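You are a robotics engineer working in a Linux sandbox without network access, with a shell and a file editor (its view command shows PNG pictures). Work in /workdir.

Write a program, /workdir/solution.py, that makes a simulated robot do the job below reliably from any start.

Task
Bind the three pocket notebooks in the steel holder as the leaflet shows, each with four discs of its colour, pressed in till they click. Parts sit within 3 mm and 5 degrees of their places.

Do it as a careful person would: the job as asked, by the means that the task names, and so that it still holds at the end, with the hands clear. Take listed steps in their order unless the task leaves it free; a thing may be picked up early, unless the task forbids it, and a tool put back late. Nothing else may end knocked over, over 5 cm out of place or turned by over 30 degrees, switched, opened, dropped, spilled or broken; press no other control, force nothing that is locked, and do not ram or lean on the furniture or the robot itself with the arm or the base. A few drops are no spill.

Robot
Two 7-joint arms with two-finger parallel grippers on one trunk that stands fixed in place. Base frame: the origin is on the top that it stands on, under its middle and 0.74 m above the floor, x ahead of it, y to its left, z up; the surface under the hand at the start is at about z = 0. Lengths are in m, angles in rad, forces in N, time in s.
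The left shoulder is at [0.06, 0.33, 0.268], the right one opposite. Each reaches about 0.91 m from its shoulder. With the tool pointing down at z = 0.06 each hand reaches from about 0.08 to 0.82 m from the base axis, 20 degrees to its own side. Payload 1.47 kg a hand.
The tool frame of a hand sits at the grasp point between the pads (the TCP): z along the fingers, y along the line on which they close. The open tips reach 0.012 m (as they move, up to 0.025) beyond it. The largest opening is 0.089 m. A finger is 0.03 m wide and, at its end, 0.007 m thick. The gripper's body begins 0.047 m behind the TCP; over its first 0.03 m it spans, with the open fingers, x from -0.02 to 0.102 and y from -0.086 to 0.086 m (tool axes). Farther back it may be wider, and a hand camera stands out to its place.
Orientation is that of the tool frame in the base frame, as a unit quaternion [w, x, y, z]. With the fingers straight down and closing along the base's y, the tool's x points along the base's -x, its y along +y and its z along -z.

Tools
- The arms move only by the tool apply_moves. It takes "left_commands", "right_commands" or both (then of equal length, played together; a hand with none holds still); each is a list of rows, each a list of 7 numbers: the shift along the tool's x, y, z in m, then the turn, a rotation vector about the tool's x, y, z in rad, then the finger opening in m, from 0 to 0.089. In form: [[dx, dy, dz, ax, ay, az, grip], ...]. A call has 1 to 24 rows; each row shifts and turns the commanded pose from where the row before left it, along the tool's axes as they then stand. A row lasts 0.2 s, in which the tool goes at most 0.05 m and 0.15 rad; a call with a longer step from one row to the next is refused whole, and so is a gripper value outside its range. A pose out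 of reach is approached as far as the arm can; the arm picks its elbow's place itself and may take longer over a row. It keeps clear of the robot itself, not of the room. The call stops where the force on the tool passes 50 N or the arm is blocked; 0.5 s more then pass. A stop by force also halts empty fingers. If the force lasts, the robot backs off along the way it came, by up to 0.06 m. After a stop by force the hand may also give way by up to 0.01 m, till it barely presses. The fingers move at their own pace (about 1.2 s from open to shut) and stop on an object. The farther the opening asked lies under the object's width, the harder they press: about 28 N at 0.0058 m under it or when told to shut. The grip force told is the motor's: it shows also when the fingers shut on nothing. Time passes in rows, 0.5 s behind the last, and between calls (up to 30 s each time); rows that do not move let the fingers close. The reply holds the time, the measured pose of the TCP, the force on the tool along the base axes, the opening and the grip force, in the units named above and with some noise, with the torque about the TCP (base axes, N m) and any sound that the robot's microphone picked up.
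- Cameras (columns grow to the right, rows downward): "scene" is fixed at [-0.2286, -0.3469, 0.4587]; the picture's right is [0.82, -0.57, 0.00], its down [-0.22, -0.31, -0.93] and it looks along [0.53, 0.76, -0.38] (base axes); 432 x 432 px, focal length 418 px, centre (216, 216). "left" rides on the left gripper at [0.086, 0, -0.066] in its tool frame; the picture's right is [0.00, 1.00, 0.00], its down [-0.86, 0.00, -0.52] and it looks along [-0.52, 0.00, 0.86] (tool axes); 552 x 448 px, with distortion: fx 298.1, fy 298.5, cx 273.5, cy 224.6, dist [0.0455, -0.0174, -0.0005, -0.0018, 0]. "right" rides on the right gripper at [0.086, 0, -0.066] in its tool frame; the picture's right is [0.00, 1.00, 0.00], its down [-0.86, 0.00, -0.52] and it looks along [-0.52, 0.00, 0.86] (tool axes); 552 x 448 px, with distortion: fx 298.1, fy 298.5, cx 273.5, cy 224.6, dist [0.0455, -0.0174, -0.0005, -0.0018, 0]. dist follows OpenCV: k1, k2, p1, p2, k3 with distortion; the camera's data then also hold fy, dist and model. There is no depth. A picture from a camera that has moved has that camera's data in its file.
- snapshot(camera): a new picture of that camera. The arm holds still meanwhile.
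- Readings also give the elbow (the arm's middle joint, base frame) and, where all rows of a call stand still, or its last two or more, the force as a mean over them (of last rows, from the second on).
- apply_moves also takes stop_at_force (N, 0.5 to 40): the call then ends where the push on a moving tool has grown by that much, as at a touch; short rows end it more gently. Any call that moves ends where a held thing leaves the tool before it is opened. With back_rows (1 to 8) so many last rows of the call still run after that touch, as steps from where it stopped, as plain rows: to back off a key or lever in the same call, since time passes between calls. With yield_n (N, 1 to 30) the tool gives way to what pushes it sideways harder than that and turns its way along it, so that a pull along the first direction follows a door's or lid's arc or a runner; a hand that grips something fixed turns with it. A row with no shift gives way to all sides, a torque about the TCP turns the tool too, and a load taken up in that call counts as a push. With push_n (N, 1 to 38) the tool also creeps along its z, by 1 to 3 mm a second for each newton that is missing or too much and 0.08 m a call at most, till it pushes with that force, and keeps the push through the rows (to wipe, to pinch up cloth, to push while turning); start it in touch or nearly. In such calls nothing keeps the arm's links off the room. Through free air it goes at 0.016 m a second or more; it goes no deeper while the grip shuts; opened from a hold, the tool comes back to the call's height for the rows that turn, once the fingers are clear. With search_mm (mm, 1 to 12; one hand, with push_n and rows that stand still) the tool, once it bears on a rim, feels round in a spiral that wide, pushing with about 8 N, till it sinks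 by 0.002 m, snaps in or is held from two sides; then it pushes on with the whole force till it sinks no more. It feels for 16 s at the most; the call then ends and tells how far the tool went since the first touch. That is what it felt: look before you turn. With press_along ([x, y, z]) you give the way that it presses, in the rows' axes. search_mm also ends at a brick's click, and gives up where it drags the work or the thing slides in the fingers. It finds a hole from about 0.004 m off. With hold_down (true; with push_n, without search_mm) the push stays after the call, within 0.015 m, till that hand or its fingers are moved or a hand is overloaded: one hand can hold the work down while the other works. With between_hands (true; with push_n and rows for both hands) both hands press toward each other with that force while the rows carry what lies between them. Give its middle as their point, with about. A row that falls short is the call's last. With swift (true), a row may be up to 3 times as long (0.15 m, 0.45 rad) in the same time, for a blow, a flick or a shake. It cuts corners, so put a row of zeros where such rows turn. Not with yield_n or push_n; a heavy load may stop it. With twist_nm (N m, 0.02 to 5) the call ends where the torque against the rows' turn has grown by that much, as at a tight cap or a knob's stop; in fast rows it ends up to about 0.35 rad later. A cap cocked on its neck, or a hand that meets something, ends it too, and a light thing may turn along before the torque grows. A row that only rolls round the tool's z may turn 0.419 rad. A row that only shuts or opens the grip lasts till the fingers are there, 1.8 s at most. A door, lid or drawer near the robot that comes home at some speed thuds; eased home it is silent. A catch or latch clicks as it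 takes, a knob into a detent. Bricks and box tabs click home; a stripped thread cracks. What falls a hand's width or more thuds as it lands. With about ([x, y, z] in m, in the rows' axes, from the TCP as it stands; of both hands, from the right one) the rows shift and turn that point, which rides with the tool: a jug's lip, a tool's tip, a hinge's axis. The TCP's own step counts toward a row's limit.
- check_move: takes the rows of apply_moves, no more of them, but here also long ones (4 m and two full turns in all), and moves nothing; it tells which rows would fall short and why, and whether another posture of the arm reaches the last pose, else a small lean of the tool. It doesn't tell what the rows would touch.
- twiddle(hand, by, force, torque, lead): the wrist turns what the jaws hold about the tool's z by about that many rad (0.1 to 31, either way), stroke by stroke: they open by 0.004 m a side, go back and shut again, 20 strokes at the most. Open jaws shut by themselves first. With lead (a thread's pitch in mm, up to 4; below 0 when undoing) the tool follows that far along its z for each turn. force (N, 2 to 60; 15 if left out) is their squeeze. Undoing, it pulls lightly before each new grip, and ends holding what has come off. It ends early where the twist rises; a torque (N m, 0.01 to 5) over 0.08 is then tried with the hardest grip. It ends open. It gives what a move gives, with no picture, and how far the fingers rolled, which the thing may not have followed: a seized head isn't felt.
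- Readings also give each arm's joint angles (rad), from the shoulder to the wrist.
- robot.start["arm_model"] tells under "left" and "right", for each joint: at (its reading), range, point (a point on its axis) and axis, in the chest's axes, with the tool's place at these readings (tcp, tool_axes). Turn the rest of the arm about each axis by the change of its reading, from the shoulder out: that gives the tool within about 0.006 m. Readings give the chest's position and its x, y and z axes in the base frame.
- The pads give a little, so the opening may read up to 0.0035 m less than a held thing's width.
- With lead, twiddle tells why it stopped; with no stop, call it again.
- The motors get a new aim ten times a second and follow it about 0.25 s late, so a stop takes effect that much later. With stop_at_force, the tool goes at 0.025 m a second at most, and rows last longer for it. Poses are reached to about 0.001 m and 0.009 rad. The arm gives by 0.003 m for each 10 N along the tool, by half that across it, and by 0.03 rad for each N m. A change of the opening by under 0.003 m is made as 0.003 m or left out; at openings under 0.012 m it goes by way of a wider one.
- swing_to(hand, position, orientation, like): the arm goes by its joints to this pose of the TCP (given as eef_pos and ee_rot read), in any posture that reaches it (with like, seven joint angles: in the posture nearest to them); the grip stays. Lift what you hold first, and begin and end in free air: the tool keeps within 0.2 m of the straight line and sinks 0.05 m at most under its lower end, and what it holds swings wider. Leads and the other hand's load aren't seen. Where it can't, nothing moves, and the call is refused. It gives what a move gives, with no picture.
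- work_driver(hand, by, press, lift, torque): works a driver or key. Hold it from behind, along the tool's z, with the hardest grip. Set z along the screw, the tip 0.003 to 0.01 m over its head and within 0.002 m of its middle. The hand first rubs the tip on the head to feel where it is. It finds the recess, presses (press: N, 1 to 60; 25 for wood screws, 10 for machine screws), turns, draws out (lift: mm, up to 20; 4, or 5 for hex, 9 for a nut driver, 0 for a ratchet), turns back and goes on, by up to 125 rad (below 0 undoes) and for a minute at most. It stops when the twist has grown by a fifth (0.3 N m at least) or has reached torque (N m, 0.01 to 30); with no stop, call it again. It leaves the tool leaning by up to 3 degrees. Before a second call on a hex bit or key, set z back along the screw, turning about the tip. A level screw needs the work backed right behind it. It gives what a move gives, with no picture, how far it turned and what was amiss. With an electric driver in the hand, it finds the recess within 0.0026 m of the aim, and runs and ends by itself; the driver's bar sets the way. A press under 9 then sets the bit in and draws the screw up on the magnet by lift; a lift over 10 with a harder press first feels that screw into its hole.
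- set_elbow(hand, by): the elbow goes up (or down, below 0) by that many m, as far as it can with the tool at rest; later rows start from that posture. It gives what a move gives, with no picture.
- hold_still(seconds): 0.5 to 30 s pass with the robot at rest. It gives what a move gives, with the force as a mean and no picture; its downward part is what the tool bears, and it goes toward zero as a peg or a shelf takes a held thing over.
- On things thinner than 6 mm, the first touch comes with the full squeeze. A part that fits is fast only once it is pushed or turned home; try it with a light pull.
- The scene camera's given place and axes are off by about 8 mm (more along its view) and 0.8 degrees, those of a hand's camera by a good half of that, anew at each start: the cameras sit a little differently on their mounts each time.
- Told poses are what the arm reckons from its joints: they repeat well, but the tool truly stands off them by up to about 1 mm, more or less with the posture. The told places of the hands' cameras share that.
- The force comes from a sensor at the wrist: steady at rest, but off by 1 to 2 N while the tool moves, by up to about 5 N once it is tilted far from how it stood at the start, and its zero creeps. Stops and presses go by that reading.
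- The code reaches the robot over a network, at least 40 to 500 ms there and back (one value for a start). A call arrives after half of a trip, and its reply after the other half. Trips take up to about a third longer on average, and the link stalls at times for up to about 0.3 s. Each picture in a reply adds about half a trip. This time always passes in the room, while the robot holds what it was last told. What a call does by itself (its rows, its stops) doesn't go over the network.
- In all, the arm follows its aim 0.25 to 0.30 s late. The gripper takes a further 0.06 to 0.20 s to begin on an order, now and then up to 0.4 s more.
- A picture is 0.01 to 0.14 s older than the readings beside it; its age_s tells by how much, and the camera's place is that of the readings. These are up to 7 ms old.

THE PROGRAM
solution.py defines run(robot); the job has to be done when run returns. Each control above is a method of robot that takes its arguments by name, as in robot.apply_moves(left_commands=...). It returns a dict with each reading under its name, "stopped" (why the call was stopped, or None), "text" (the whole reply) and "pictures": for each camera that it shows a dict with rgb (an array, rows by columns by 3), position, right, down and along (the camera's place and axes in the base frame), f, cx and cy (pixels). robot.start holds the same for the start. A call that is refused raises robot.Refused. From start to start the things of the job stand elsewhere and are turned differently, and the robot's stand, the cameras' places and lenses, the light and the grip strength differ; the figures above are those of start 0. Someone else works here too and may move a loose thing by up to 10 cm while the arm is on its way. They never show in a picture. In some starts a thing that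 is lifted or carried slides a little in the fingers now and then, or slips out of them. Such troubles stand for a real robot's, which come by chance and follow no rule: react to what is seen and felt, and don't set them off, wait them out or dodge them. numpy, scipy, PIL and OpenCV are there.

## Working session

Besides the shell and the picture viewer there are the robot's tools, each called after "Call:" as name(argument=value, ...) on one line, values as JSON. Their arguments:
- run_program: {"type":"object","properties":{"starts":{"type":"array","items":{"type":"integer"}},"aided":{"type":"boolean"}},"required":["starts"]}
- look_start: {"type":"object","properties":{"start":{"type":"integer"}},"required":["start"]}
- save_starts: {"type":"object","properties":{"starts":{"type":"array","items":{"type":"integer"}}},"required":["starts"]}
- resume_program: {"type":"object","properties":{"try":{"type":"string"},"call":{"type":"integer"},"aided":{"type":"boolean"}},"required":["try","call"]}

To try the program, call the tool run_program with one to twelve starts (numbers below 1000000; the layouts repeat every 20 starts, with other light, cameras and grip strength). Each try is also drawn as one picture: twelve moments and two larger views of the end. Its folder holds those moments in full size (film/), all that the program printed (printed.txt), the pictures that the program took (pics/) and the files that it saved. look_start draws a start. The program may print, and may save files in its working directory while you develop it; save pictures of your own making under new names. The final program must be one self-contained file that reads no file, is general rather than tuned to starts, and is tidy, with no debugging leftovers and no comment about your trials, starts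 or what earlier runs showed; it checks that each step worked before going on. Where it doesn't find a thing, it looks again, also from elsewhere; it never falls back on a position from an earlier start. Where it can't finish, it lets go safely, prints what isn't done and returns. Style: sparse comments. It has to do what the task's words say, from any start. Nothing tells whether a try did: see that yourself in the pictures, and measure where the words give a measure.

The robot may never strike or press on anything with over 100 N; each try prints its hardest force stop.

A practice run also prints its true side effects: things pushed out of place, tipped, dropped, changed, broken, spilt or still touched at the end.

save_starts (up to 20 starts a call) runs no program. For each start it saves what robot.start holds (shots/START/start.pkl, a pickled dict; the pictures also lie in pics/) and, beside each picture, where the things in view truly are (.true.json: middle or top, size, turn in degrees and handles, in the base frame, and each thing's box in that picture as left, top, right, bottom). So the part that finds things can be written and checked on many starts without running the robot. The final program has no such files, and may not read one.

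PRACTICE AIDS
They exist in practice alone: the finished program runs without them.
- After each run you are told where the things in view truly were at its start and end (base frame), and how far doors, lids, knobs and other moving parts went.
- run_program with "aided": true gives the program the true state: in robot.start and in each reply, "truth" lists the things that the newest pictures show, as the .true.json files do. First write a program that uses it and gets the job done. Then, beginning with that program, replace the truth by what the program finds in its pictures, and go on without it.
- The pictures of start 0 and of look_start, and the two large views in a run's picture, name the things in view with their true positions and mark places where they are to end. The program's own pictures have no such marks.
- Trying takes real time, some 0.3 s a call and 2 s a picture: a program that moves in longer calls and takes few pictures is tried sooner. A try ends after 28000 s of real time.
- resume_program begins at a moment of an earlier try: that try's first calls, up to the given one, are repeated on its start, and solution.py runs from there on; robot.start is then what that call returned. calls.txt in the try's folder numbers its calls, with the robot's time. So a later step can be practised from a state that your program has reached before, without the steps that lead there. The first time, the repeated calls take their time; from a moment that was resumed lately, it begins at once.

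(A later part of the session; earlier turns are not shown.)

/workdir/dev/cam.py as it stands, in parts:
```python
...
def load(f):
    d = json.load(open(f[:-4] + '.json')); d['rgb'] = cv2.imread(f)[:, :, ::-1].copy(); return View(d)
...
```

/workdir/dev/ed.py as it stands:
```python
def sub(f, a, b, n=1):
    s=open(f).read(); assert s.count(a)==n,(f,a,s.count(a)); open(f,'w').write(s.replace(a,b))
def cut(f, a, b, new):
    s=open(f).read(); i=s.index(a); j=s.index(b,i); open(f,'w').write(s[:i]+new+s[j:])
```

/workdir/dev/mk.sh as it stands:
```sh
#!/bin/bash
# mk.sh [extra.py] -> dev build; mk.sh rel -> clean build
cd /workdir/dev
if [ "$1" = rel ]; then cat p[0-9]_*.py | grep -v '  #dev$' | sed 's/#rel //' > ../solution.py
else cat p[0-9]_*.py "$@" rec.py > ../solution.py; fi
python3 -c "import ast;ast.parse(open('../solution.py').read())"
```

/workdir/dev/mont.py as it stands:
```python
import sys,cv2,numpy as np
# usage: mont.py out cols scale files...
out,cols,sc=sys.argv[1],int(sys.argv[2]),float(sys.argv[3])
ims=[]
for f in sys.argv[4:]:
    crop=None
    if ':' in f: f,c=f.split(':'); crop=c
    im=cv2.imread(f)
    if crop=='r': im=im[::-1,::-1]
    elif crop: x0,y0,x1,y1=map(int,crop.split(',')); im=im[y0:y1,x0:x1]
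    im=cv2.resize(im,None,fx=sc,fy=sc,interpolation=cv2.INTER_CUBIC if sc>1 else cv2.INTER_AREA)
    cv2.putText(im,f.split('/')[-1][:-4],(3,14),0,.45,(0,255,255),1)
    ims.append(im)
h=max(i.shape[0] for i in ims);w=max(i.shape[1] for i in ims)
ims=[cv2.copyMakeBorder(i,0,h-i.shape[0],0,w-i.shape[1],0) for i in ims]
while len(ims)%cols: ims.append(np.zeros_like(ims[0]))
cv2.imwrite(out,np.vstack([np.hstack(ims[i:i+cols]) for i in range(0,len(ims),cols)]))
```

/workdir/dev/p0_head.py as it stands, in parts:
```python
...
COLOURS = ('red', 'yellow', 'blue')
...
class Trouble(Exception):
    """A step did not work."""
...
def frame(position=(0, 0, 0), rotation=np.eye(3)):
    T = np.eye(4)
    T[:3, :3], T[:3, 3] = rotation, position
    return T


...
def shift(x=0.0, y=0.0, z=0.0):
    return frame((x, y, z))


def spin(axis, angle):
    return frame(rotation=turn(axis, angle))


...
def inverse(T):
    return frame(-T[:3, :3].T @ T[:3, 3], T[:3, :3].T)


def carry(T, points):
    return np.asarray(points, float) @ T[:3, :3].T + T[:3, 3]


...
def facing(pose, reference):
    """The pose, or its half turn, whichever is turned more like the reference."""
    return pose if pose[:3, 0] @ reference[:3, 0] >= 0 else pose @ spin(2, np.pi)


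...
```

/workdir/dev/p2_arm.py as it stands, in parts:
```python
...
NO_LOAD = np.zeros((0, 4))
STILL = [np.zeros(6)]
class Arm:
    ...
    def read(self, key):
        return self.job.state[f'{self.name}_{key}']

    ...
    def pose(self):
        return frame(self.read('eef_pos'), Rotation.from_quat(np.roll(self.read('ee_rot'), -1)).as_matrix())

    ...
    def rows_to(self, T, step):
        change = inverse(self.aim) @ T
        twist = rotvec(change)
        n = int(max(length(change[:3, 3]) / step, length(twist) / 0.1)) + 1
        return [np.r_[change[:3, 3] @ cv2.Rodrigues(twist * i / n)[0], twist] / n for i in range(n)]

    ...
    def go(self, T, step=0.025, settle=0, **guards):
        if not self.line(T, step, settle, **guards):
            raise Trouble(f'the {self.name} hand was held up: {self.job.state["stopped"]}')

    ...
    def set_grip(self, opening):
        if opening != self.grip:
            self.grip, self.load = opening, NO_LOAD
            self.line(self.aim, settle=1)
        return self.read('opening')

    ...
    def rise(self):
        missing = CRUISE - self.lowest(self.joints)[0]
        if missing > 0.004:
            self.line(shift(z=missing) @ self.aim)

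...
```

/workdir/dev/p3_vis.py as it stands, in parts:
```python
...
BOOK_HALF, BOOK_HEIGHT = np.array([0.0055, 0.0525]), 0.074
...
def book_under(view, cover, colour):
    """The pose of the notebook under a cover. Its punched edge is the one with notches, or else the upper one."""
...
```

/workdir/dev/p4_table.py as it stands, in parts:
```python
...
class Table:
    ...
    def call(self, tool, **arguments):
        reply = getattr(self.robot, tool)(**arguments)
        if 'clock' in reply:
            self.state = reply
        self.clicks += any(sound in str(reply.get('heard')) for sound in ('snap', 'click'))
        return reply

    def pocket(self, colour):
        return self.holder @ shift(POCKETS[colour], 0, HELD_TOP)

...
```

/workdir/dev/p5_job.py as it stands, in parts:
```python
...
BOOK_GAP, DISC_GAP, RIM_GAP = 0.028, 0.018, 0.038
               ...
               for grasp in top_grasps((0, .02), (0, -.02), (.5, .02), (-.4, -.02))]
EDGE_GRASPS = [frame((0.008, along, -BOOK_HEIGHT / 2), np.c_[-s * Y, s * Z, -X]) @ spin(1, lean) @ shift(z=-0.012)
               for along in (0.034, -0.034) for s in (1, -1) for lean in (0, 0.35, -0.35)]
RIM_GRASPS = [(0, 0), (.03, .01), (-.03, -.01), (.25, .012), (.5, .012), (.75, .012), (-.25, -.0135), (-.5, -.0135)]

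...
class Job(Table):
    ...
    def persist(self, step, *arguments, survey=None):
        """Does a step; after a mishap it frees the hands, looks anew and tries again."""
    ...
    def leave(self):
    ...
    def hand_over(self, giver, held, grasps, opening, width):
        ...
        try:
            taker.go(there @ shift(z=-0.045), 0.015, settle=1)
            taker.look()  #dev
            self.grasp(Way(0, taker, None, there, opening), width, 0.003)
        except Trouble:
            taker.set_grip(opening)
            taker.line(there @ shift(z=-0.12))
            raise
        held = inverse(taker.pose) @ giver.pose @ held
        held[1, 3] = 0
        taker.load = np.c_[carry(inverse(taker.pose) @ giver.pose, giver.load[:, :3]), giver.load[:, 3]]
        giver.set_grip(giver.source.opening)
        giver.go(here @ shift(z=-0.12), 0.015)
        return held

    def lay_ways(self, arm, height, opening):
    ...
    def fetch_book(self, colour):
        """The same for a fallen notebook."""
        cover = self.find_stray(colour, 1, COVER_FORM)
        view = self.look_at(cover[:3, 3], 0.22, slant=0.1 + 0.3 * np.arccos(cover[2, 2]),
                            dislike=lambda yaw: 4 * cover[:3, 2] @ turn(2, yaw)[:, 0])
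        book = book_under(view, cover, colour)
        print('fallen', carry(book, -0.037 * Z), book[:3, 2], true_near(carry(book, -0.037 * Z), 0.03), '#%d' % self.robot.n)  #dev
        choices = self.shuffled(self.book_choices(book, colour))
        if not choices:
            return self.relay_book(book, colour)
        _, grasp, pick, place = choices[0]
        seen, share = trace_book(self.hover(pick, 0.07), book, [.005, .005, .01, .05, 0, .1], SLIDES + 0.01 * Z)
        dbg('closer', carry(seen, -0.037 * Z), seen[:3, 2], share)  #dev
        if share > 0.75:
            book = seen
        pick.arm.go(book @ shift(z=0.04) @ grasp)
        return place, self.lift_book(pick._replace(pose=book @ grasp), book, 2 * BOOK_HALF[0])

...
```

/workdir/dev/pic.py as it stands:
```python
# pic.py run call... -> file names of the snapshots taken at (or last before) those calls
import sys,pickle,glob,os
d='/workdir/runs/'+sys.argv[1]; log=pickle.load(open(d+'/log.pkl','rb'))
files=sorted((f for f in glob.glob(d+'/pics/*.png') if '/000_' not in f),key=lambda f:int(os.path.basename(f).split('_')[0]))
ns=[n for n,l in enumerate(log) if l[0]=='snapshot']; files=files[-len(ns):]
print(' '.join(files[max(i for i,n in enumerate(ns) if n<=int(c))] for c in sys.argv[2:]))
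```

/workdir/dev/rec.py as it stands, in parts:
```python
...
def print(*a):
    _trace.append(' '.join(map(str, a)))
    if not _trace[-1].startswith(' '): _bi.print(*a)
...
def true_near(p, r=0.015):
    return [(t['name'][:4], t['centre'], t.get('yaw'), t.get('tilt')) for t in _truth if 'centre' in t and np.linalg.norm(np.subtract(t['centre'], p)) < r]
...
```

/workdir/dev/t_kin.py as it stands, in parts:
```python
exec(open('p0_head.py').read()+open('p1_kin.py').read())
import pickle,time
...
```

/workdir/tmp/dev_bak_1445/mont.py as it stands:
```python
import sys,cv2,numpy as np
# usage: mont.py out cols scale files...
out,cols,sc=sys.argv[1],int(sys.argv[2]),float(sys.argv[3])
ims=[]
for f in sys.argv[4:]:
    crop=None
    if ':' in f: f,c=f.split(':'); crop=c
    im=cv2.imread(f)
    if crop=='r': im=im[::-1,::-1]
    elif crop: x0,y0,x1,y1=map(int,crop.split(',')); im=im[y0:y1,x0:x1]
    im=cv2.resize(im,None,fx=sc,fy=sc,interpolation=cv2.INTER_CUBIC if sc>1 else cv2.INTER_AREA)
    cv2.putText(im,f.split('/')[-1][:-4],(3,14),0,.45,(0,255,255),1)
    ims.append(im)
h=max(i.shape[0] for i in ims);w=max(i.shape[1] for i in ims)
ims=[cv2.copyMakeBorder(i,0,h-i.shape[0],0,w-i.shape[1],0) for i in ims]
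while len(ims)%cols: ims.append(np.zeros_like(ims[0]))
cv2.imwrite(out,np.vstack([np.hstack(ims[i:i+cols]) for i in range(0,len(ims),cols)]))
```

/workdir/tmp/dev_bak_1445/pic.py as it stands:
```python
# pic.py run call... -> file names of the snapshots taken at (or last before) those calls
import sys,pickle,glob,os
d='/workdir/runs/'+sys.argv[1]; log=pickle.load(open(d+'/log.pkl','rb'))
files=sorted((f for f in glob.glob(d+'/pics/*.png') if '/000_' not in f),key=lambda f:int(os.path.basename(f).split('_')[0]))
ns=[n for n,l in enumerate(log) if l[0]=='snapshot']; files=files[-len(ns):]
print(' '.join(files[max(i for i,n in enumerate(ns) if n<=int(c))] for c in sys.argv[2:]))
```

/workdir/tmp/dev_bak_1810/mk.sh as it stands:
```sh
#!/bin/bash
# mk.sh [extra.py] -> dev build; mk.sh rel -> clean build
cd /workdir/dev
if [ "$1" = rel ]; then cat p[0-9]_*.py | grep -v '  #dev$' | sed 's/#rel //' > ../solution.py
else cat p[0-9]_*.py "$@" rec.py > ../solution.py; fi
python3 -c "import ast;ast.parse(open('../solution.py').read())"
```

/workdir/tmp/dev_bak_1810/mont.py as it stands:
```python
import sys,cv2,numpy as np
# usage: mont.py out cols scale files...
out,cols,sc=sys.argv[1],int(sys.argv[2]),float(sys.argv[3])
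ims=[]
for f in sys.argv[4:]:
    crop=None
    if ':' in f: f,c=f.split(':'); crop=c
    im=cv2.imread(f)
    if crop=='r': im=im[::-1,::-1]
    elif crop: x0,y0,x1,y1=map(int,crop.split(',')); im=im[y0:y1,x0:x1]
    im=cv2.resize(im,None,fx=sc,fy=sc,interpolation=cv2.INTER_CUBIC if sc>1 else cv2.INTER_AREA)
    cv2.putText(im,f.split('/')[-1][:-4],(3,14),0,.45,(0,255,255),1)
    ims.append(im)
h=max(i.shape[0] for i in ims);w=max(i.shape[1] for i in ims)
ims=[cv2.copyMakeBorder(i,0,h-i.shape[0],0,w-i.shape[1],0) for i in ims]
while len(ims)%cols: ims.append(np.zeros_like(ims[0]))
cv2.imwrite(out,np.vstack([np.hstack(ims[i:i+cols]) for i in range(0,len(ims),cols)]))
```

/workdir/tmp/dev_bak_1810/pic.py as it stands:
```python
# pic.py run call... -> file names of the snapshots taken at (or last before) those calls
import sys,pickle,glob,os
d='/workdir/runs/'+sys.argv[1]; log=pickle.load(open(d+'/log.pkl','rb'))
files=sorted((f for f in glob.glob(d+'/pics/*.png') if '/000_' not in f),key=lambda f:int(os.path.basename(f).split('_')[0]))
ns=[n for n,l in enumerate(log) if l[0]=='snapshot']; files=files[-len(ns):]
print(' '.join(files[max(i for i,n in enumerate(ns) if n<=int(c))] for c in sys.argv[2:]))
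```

```bash
cd /workdir/runs/050_start111; sed -n '/^relay/,/^book high/p' trace.txt | cut -c1-210; grep "standing\|notched" trace.txt; python3 /workdir/dev/mont.py /workdir/tmp/a.png 3 0.8 $(python3 /workdir/dev/pic.py 050_start111 $(sed -n '/^relay/,/^book high/p' trace.txt | grep snapshot | sed 's/ *#\([0-9]*\).*/\1/'))
```

```text
relay 6 left 0.089 1.0 [-0.3068  0.1751 -0.9355]
  #56 swing l t173 0  [0.3974, 0.4565, 0.159] F [0.2, 0.6, -0.2] op 0.0887 0.0 q [-0.23, -0.07, 0.01, 2.31, -0.26, 1.19, -2.19] dq 0.10 
  #57 check_move every row is in reach
  #58 apply l t175 4  [0.3965, 0.4572, 0.1112] F [0.0, 0.2, -0.1] op 0.0887 0.0  
  #59 snapshot left
  #60 apply l t176 2  [0.4094, 0.4493, 0.078] F [-0.3, 0.5, -0.2] op 0.0887 0.0  
  #61 apply l t182 24 {'stop_at_force': 3} [0.395, 0.4583, 0.0359] F [-0.2, 0.4, 0.2] op 0.0887 0.0  
  #62 apply l t184 7 {'stop_at_force': 3} [0.3932, 0.4591, 0.0292] F [-0.6, 0.2, 1.0] op 0.0887 0.0  {'stopped': 'stopped in row 6 (left hand): touch'}
  #63 apply l t185 1 {'stop_at_force': 4} [0.3939, 0.4583, 0.0322] F [-0.2, 0.4, -0.3] op 0.0887 0.1  
  #64 apply l t187 2  [0.3941, 0.4584, 0.0323] F [-0.3, 0.6, 0.1] op 0.0745 22.8  
  #65 apply l t188 4  [0.3936, 0.4582, 0.0525] F [-0.2, 0.5, -0.7] op 0.0745 22.6  
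  #66 apply r t192 2  [0.3232, -0.4739, 0.3283] F [0.2, -0.3, -0.1] op 0.0283 0.1  
    meeting 0.19726360189998554 [0.2422 0.1236 0.2972] [-0.2967 -0.8695 -0.3948] [ 0.0459  0.4025 -0.9143]
  #67 apply l t195 4  [0.3939, 0.4585, 0.1486] F [-0.1, 0.2, -0.6] op 0.0745 23.0  
  #68 swing l t201 0  [0.242, 0.1238, 0.2971] F [-0.2, 0.2, -1.2] op 0.0745 23.2 q [-0.1, -0.69, 0.03, 2.75, 1.03, 1.72, 2.11] dq 0.00 
  #69 swing r t204 0  [0.272, 0.0298, 0.4532] F [0.1, -0.2, -0.2] op 0.0283 0.0 q [1.11, -0.46, -0.13, 1.96, 0.13, 1.26, -1.86] dq 0.02 
  #70 check_move every row is in reach
  #71 apply r t206 6  [0.2758, 0.0591, 0.3843] F [0.1, -0.3, 0.0] op 0.0283 0.1  
  #72 snapshot right
  #73 apply r t211 16 {'stop_at_force': 4} [0.2781, 0.0777, 0.3432] F [0.1, -0.2, 0.1] op 0.0279 0.0  
  #74 apply r t213 2  [0.278, 0.0772, 0.3436] F [-0.8, -3.0, -0.1] op 0.0116 22.7  
  #75 apply l t214 2  [0.2418, 0.1241, 0.2969] F [-0.1, 0.3, -0.4] op 0.0887 0.2  
  #76 apply l t216 8  [0.2783, 0.2284, 0.3446] F [-0.2, -0.2, 0.0] op 0.0887 0.0  
passed right True
  #77 swing l t220 0  [0.1112, 0.6256, 0.3279] F [-0.1, 0.1, 0.0] op 0.0887 0.0 q [-1.36, -0.61, -0.03, 2.3, -0.02, 1.46, 0.02] dq 0.04 
  #78 swing r t222 0  [0.3382, 0.291, 0.1852] F [0.0, -0.2, 0.2] op 0.0112 23.0 q [1.18, 0.47, -0.07, 1.71, 0.43, 0.53, -0.79] dq 0.01 
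  #79 check_move every row is in reach
  #80 apply r t224 5  [0.3383, 0.291, 0.1302] F [0.1, 0.2, -0.3] op 0.0112 22.6  
  #81 snapshot right
    trace 0.75 0.75 0.851063829787234
    in hand [-0.0006 -0.0007 -0.0024] [0. 0. 0.] 0.75 [0.3376 0.3239 0.0997] [('pock', [0.34, 0.323, 0.099], 90.0, 2)]
    holder [-0.0022  0.0003  0.    ] 0.008818633353034988 0.8596491228070176
  #82 apply r t226 2  [0.3367, 0.2915, 0.1153] F [0.2, -0.1, 0.1] op 0.0112 23.1  
  #83 apply r t228 22 {'stop_at_force': 3} [0.3364, 0.2925, 0.1059] F [-0.1, 0.3, 0.5] op 0.0108 22.9  {'stopped': 'stopped in row 8 (right hand): touch'}
  #84 apply r t230 2  [0.3363, 0.2923, 0.1058] F [-0.1, 0.0, 2.8] op 0.0108 22.6  
  #85 apply r t231 2  [0.3365, 0.2926, 0.1058] F [-0.9, -1.5, 5.4] op 0.0108 22.7  
book high yellow 0.0302
    notched [np.float64(-0.054192916320652915), np.float64(0.3713204719294023)]
    standing [-0.0001  0.001  -0.0004] [ 0.0119 -0.     -0.0001] 0.9285714285714286
    standing [-0.0004 -0.0006 -0.0007] [-0.0098 -0.     -0.0009] 0.9285714285714286
```

View /workdir/tmp/a.png

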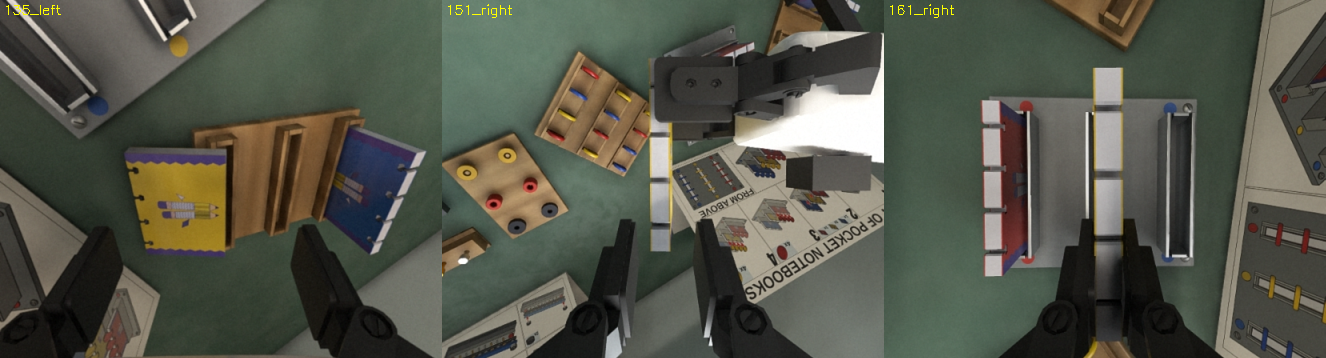

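```bash
cd /workdir/dev; cat > /tmp/e.py <<'EOF'
exec(open('/workdir/dev/ed.py').read())
sub('p5_job.py','''        held = inverse(taker.pose) @ giver.pose @ held
        held[1, 3] = 0
        taker.load = np.c_[carry(inverse(taker.pose) @ giver.pose, giver.load[:, :3]), giver.load[:, 3]]
''','''        across = inverse(taker.pose) @ giver.pose
        taker.load = np.c_[carry(across, giver.load[:, :3]), giver.load[:, 3]]
''')
sub('p5_job.py','''        giver.go(here @ shift(z=-0.12), 0.015)
        return held
''','''        giver.go(here @ shift(z=-0.12), 0.015)
        return frame((across @ held)[:3, 3] * [1, 0, 1], (inverse(there) @ here @ held)[:3, :3])
''')
sub('p0_head.py','pose[:3, 0] @ reference[:3, 0] >= 0','pose[:3, 1] @ reference[:3, 1] >= 0')
sub('p5_job.py','book = book_under(view, cover, colour)','book = facing(book_under(view, cover, colour), self.holder)')
cut('p5_job.py','EDGE_GRASPS = ','RIM_GRASPS = ','''EDGE_GRASPS = [spin(2, face) @ frame((0.008, along, -BOOK_HEIGHT / 2), np.c_[-s * Y, s * Z, -X]) @
               spin(1, lean) @ shift(z=-0.012)
               for face, along, s, lean in itertools.product((0, np.pi), (0.034, -0.034), (1, -1), (0, 0.35, -0.35))]
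''')
EOF
python3 /tmp/e.py; cat > x_dropb2.py <<'EOF'


def run(robot):
    job = Job(robot)
    for s in (job.survey_holder, job.survey_discs, job.survey_books): job.persist(s)
    rnd = np.random.default_rng(int(job.holder[1, 3] * 1e7) % 10000)
    take, budget = job.take_book, {}
    def take_book(colour):
        place, held = take(colour)
        if budget[colour] <= 0: return place, held
        budget[colour] -= 1
        arm = place.arm; f = rnd.uniform(0.2, 1.3)
        if f < 1: rows = arm.rows_to(shift(*rnd.normal(0, .002, 2), 0.086) @ arm.aim, 0.02)
        else:
            arm.rise(); f = rnd.random()
            rows = arm.rows_to(shift(*(job.pocket(colour) - arm.aim @ held)[:2, 3]) @ arm.aim, 0.025)
        k = int(f * len(rows))
        job.call('apply_moves', **{arm.name + '_commands': [[*map(float, r), 0.0 if i < k else 0.0135] for i, r in enumerate((rows + STILL * 4)[:k + 4])]})
        arm.grip = 0.0135
        arm.aim = arm.pose; arm.load = NO_LOAD; job.lost_at = arm.pose[:2, 3]; arm.set_grip(BOOK_GAP)
        raise Trouble('DROP')
    job.take_book = take_book
    try:
        for colour in COLOURS:
            budget[colour] = 1
            job.persist(job.stand_book, colour, survey=job.survey_books)
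    except Trouble as t: print('T', t)
    job.leave(); print(job.standing, [t[3] for c in job.standing for t in true_near(job.pocket(c)[:3, 3] - .037 * Z, .006)])
EOF
./mk.sh x_dropb2.py
```

```text
(no output)
```

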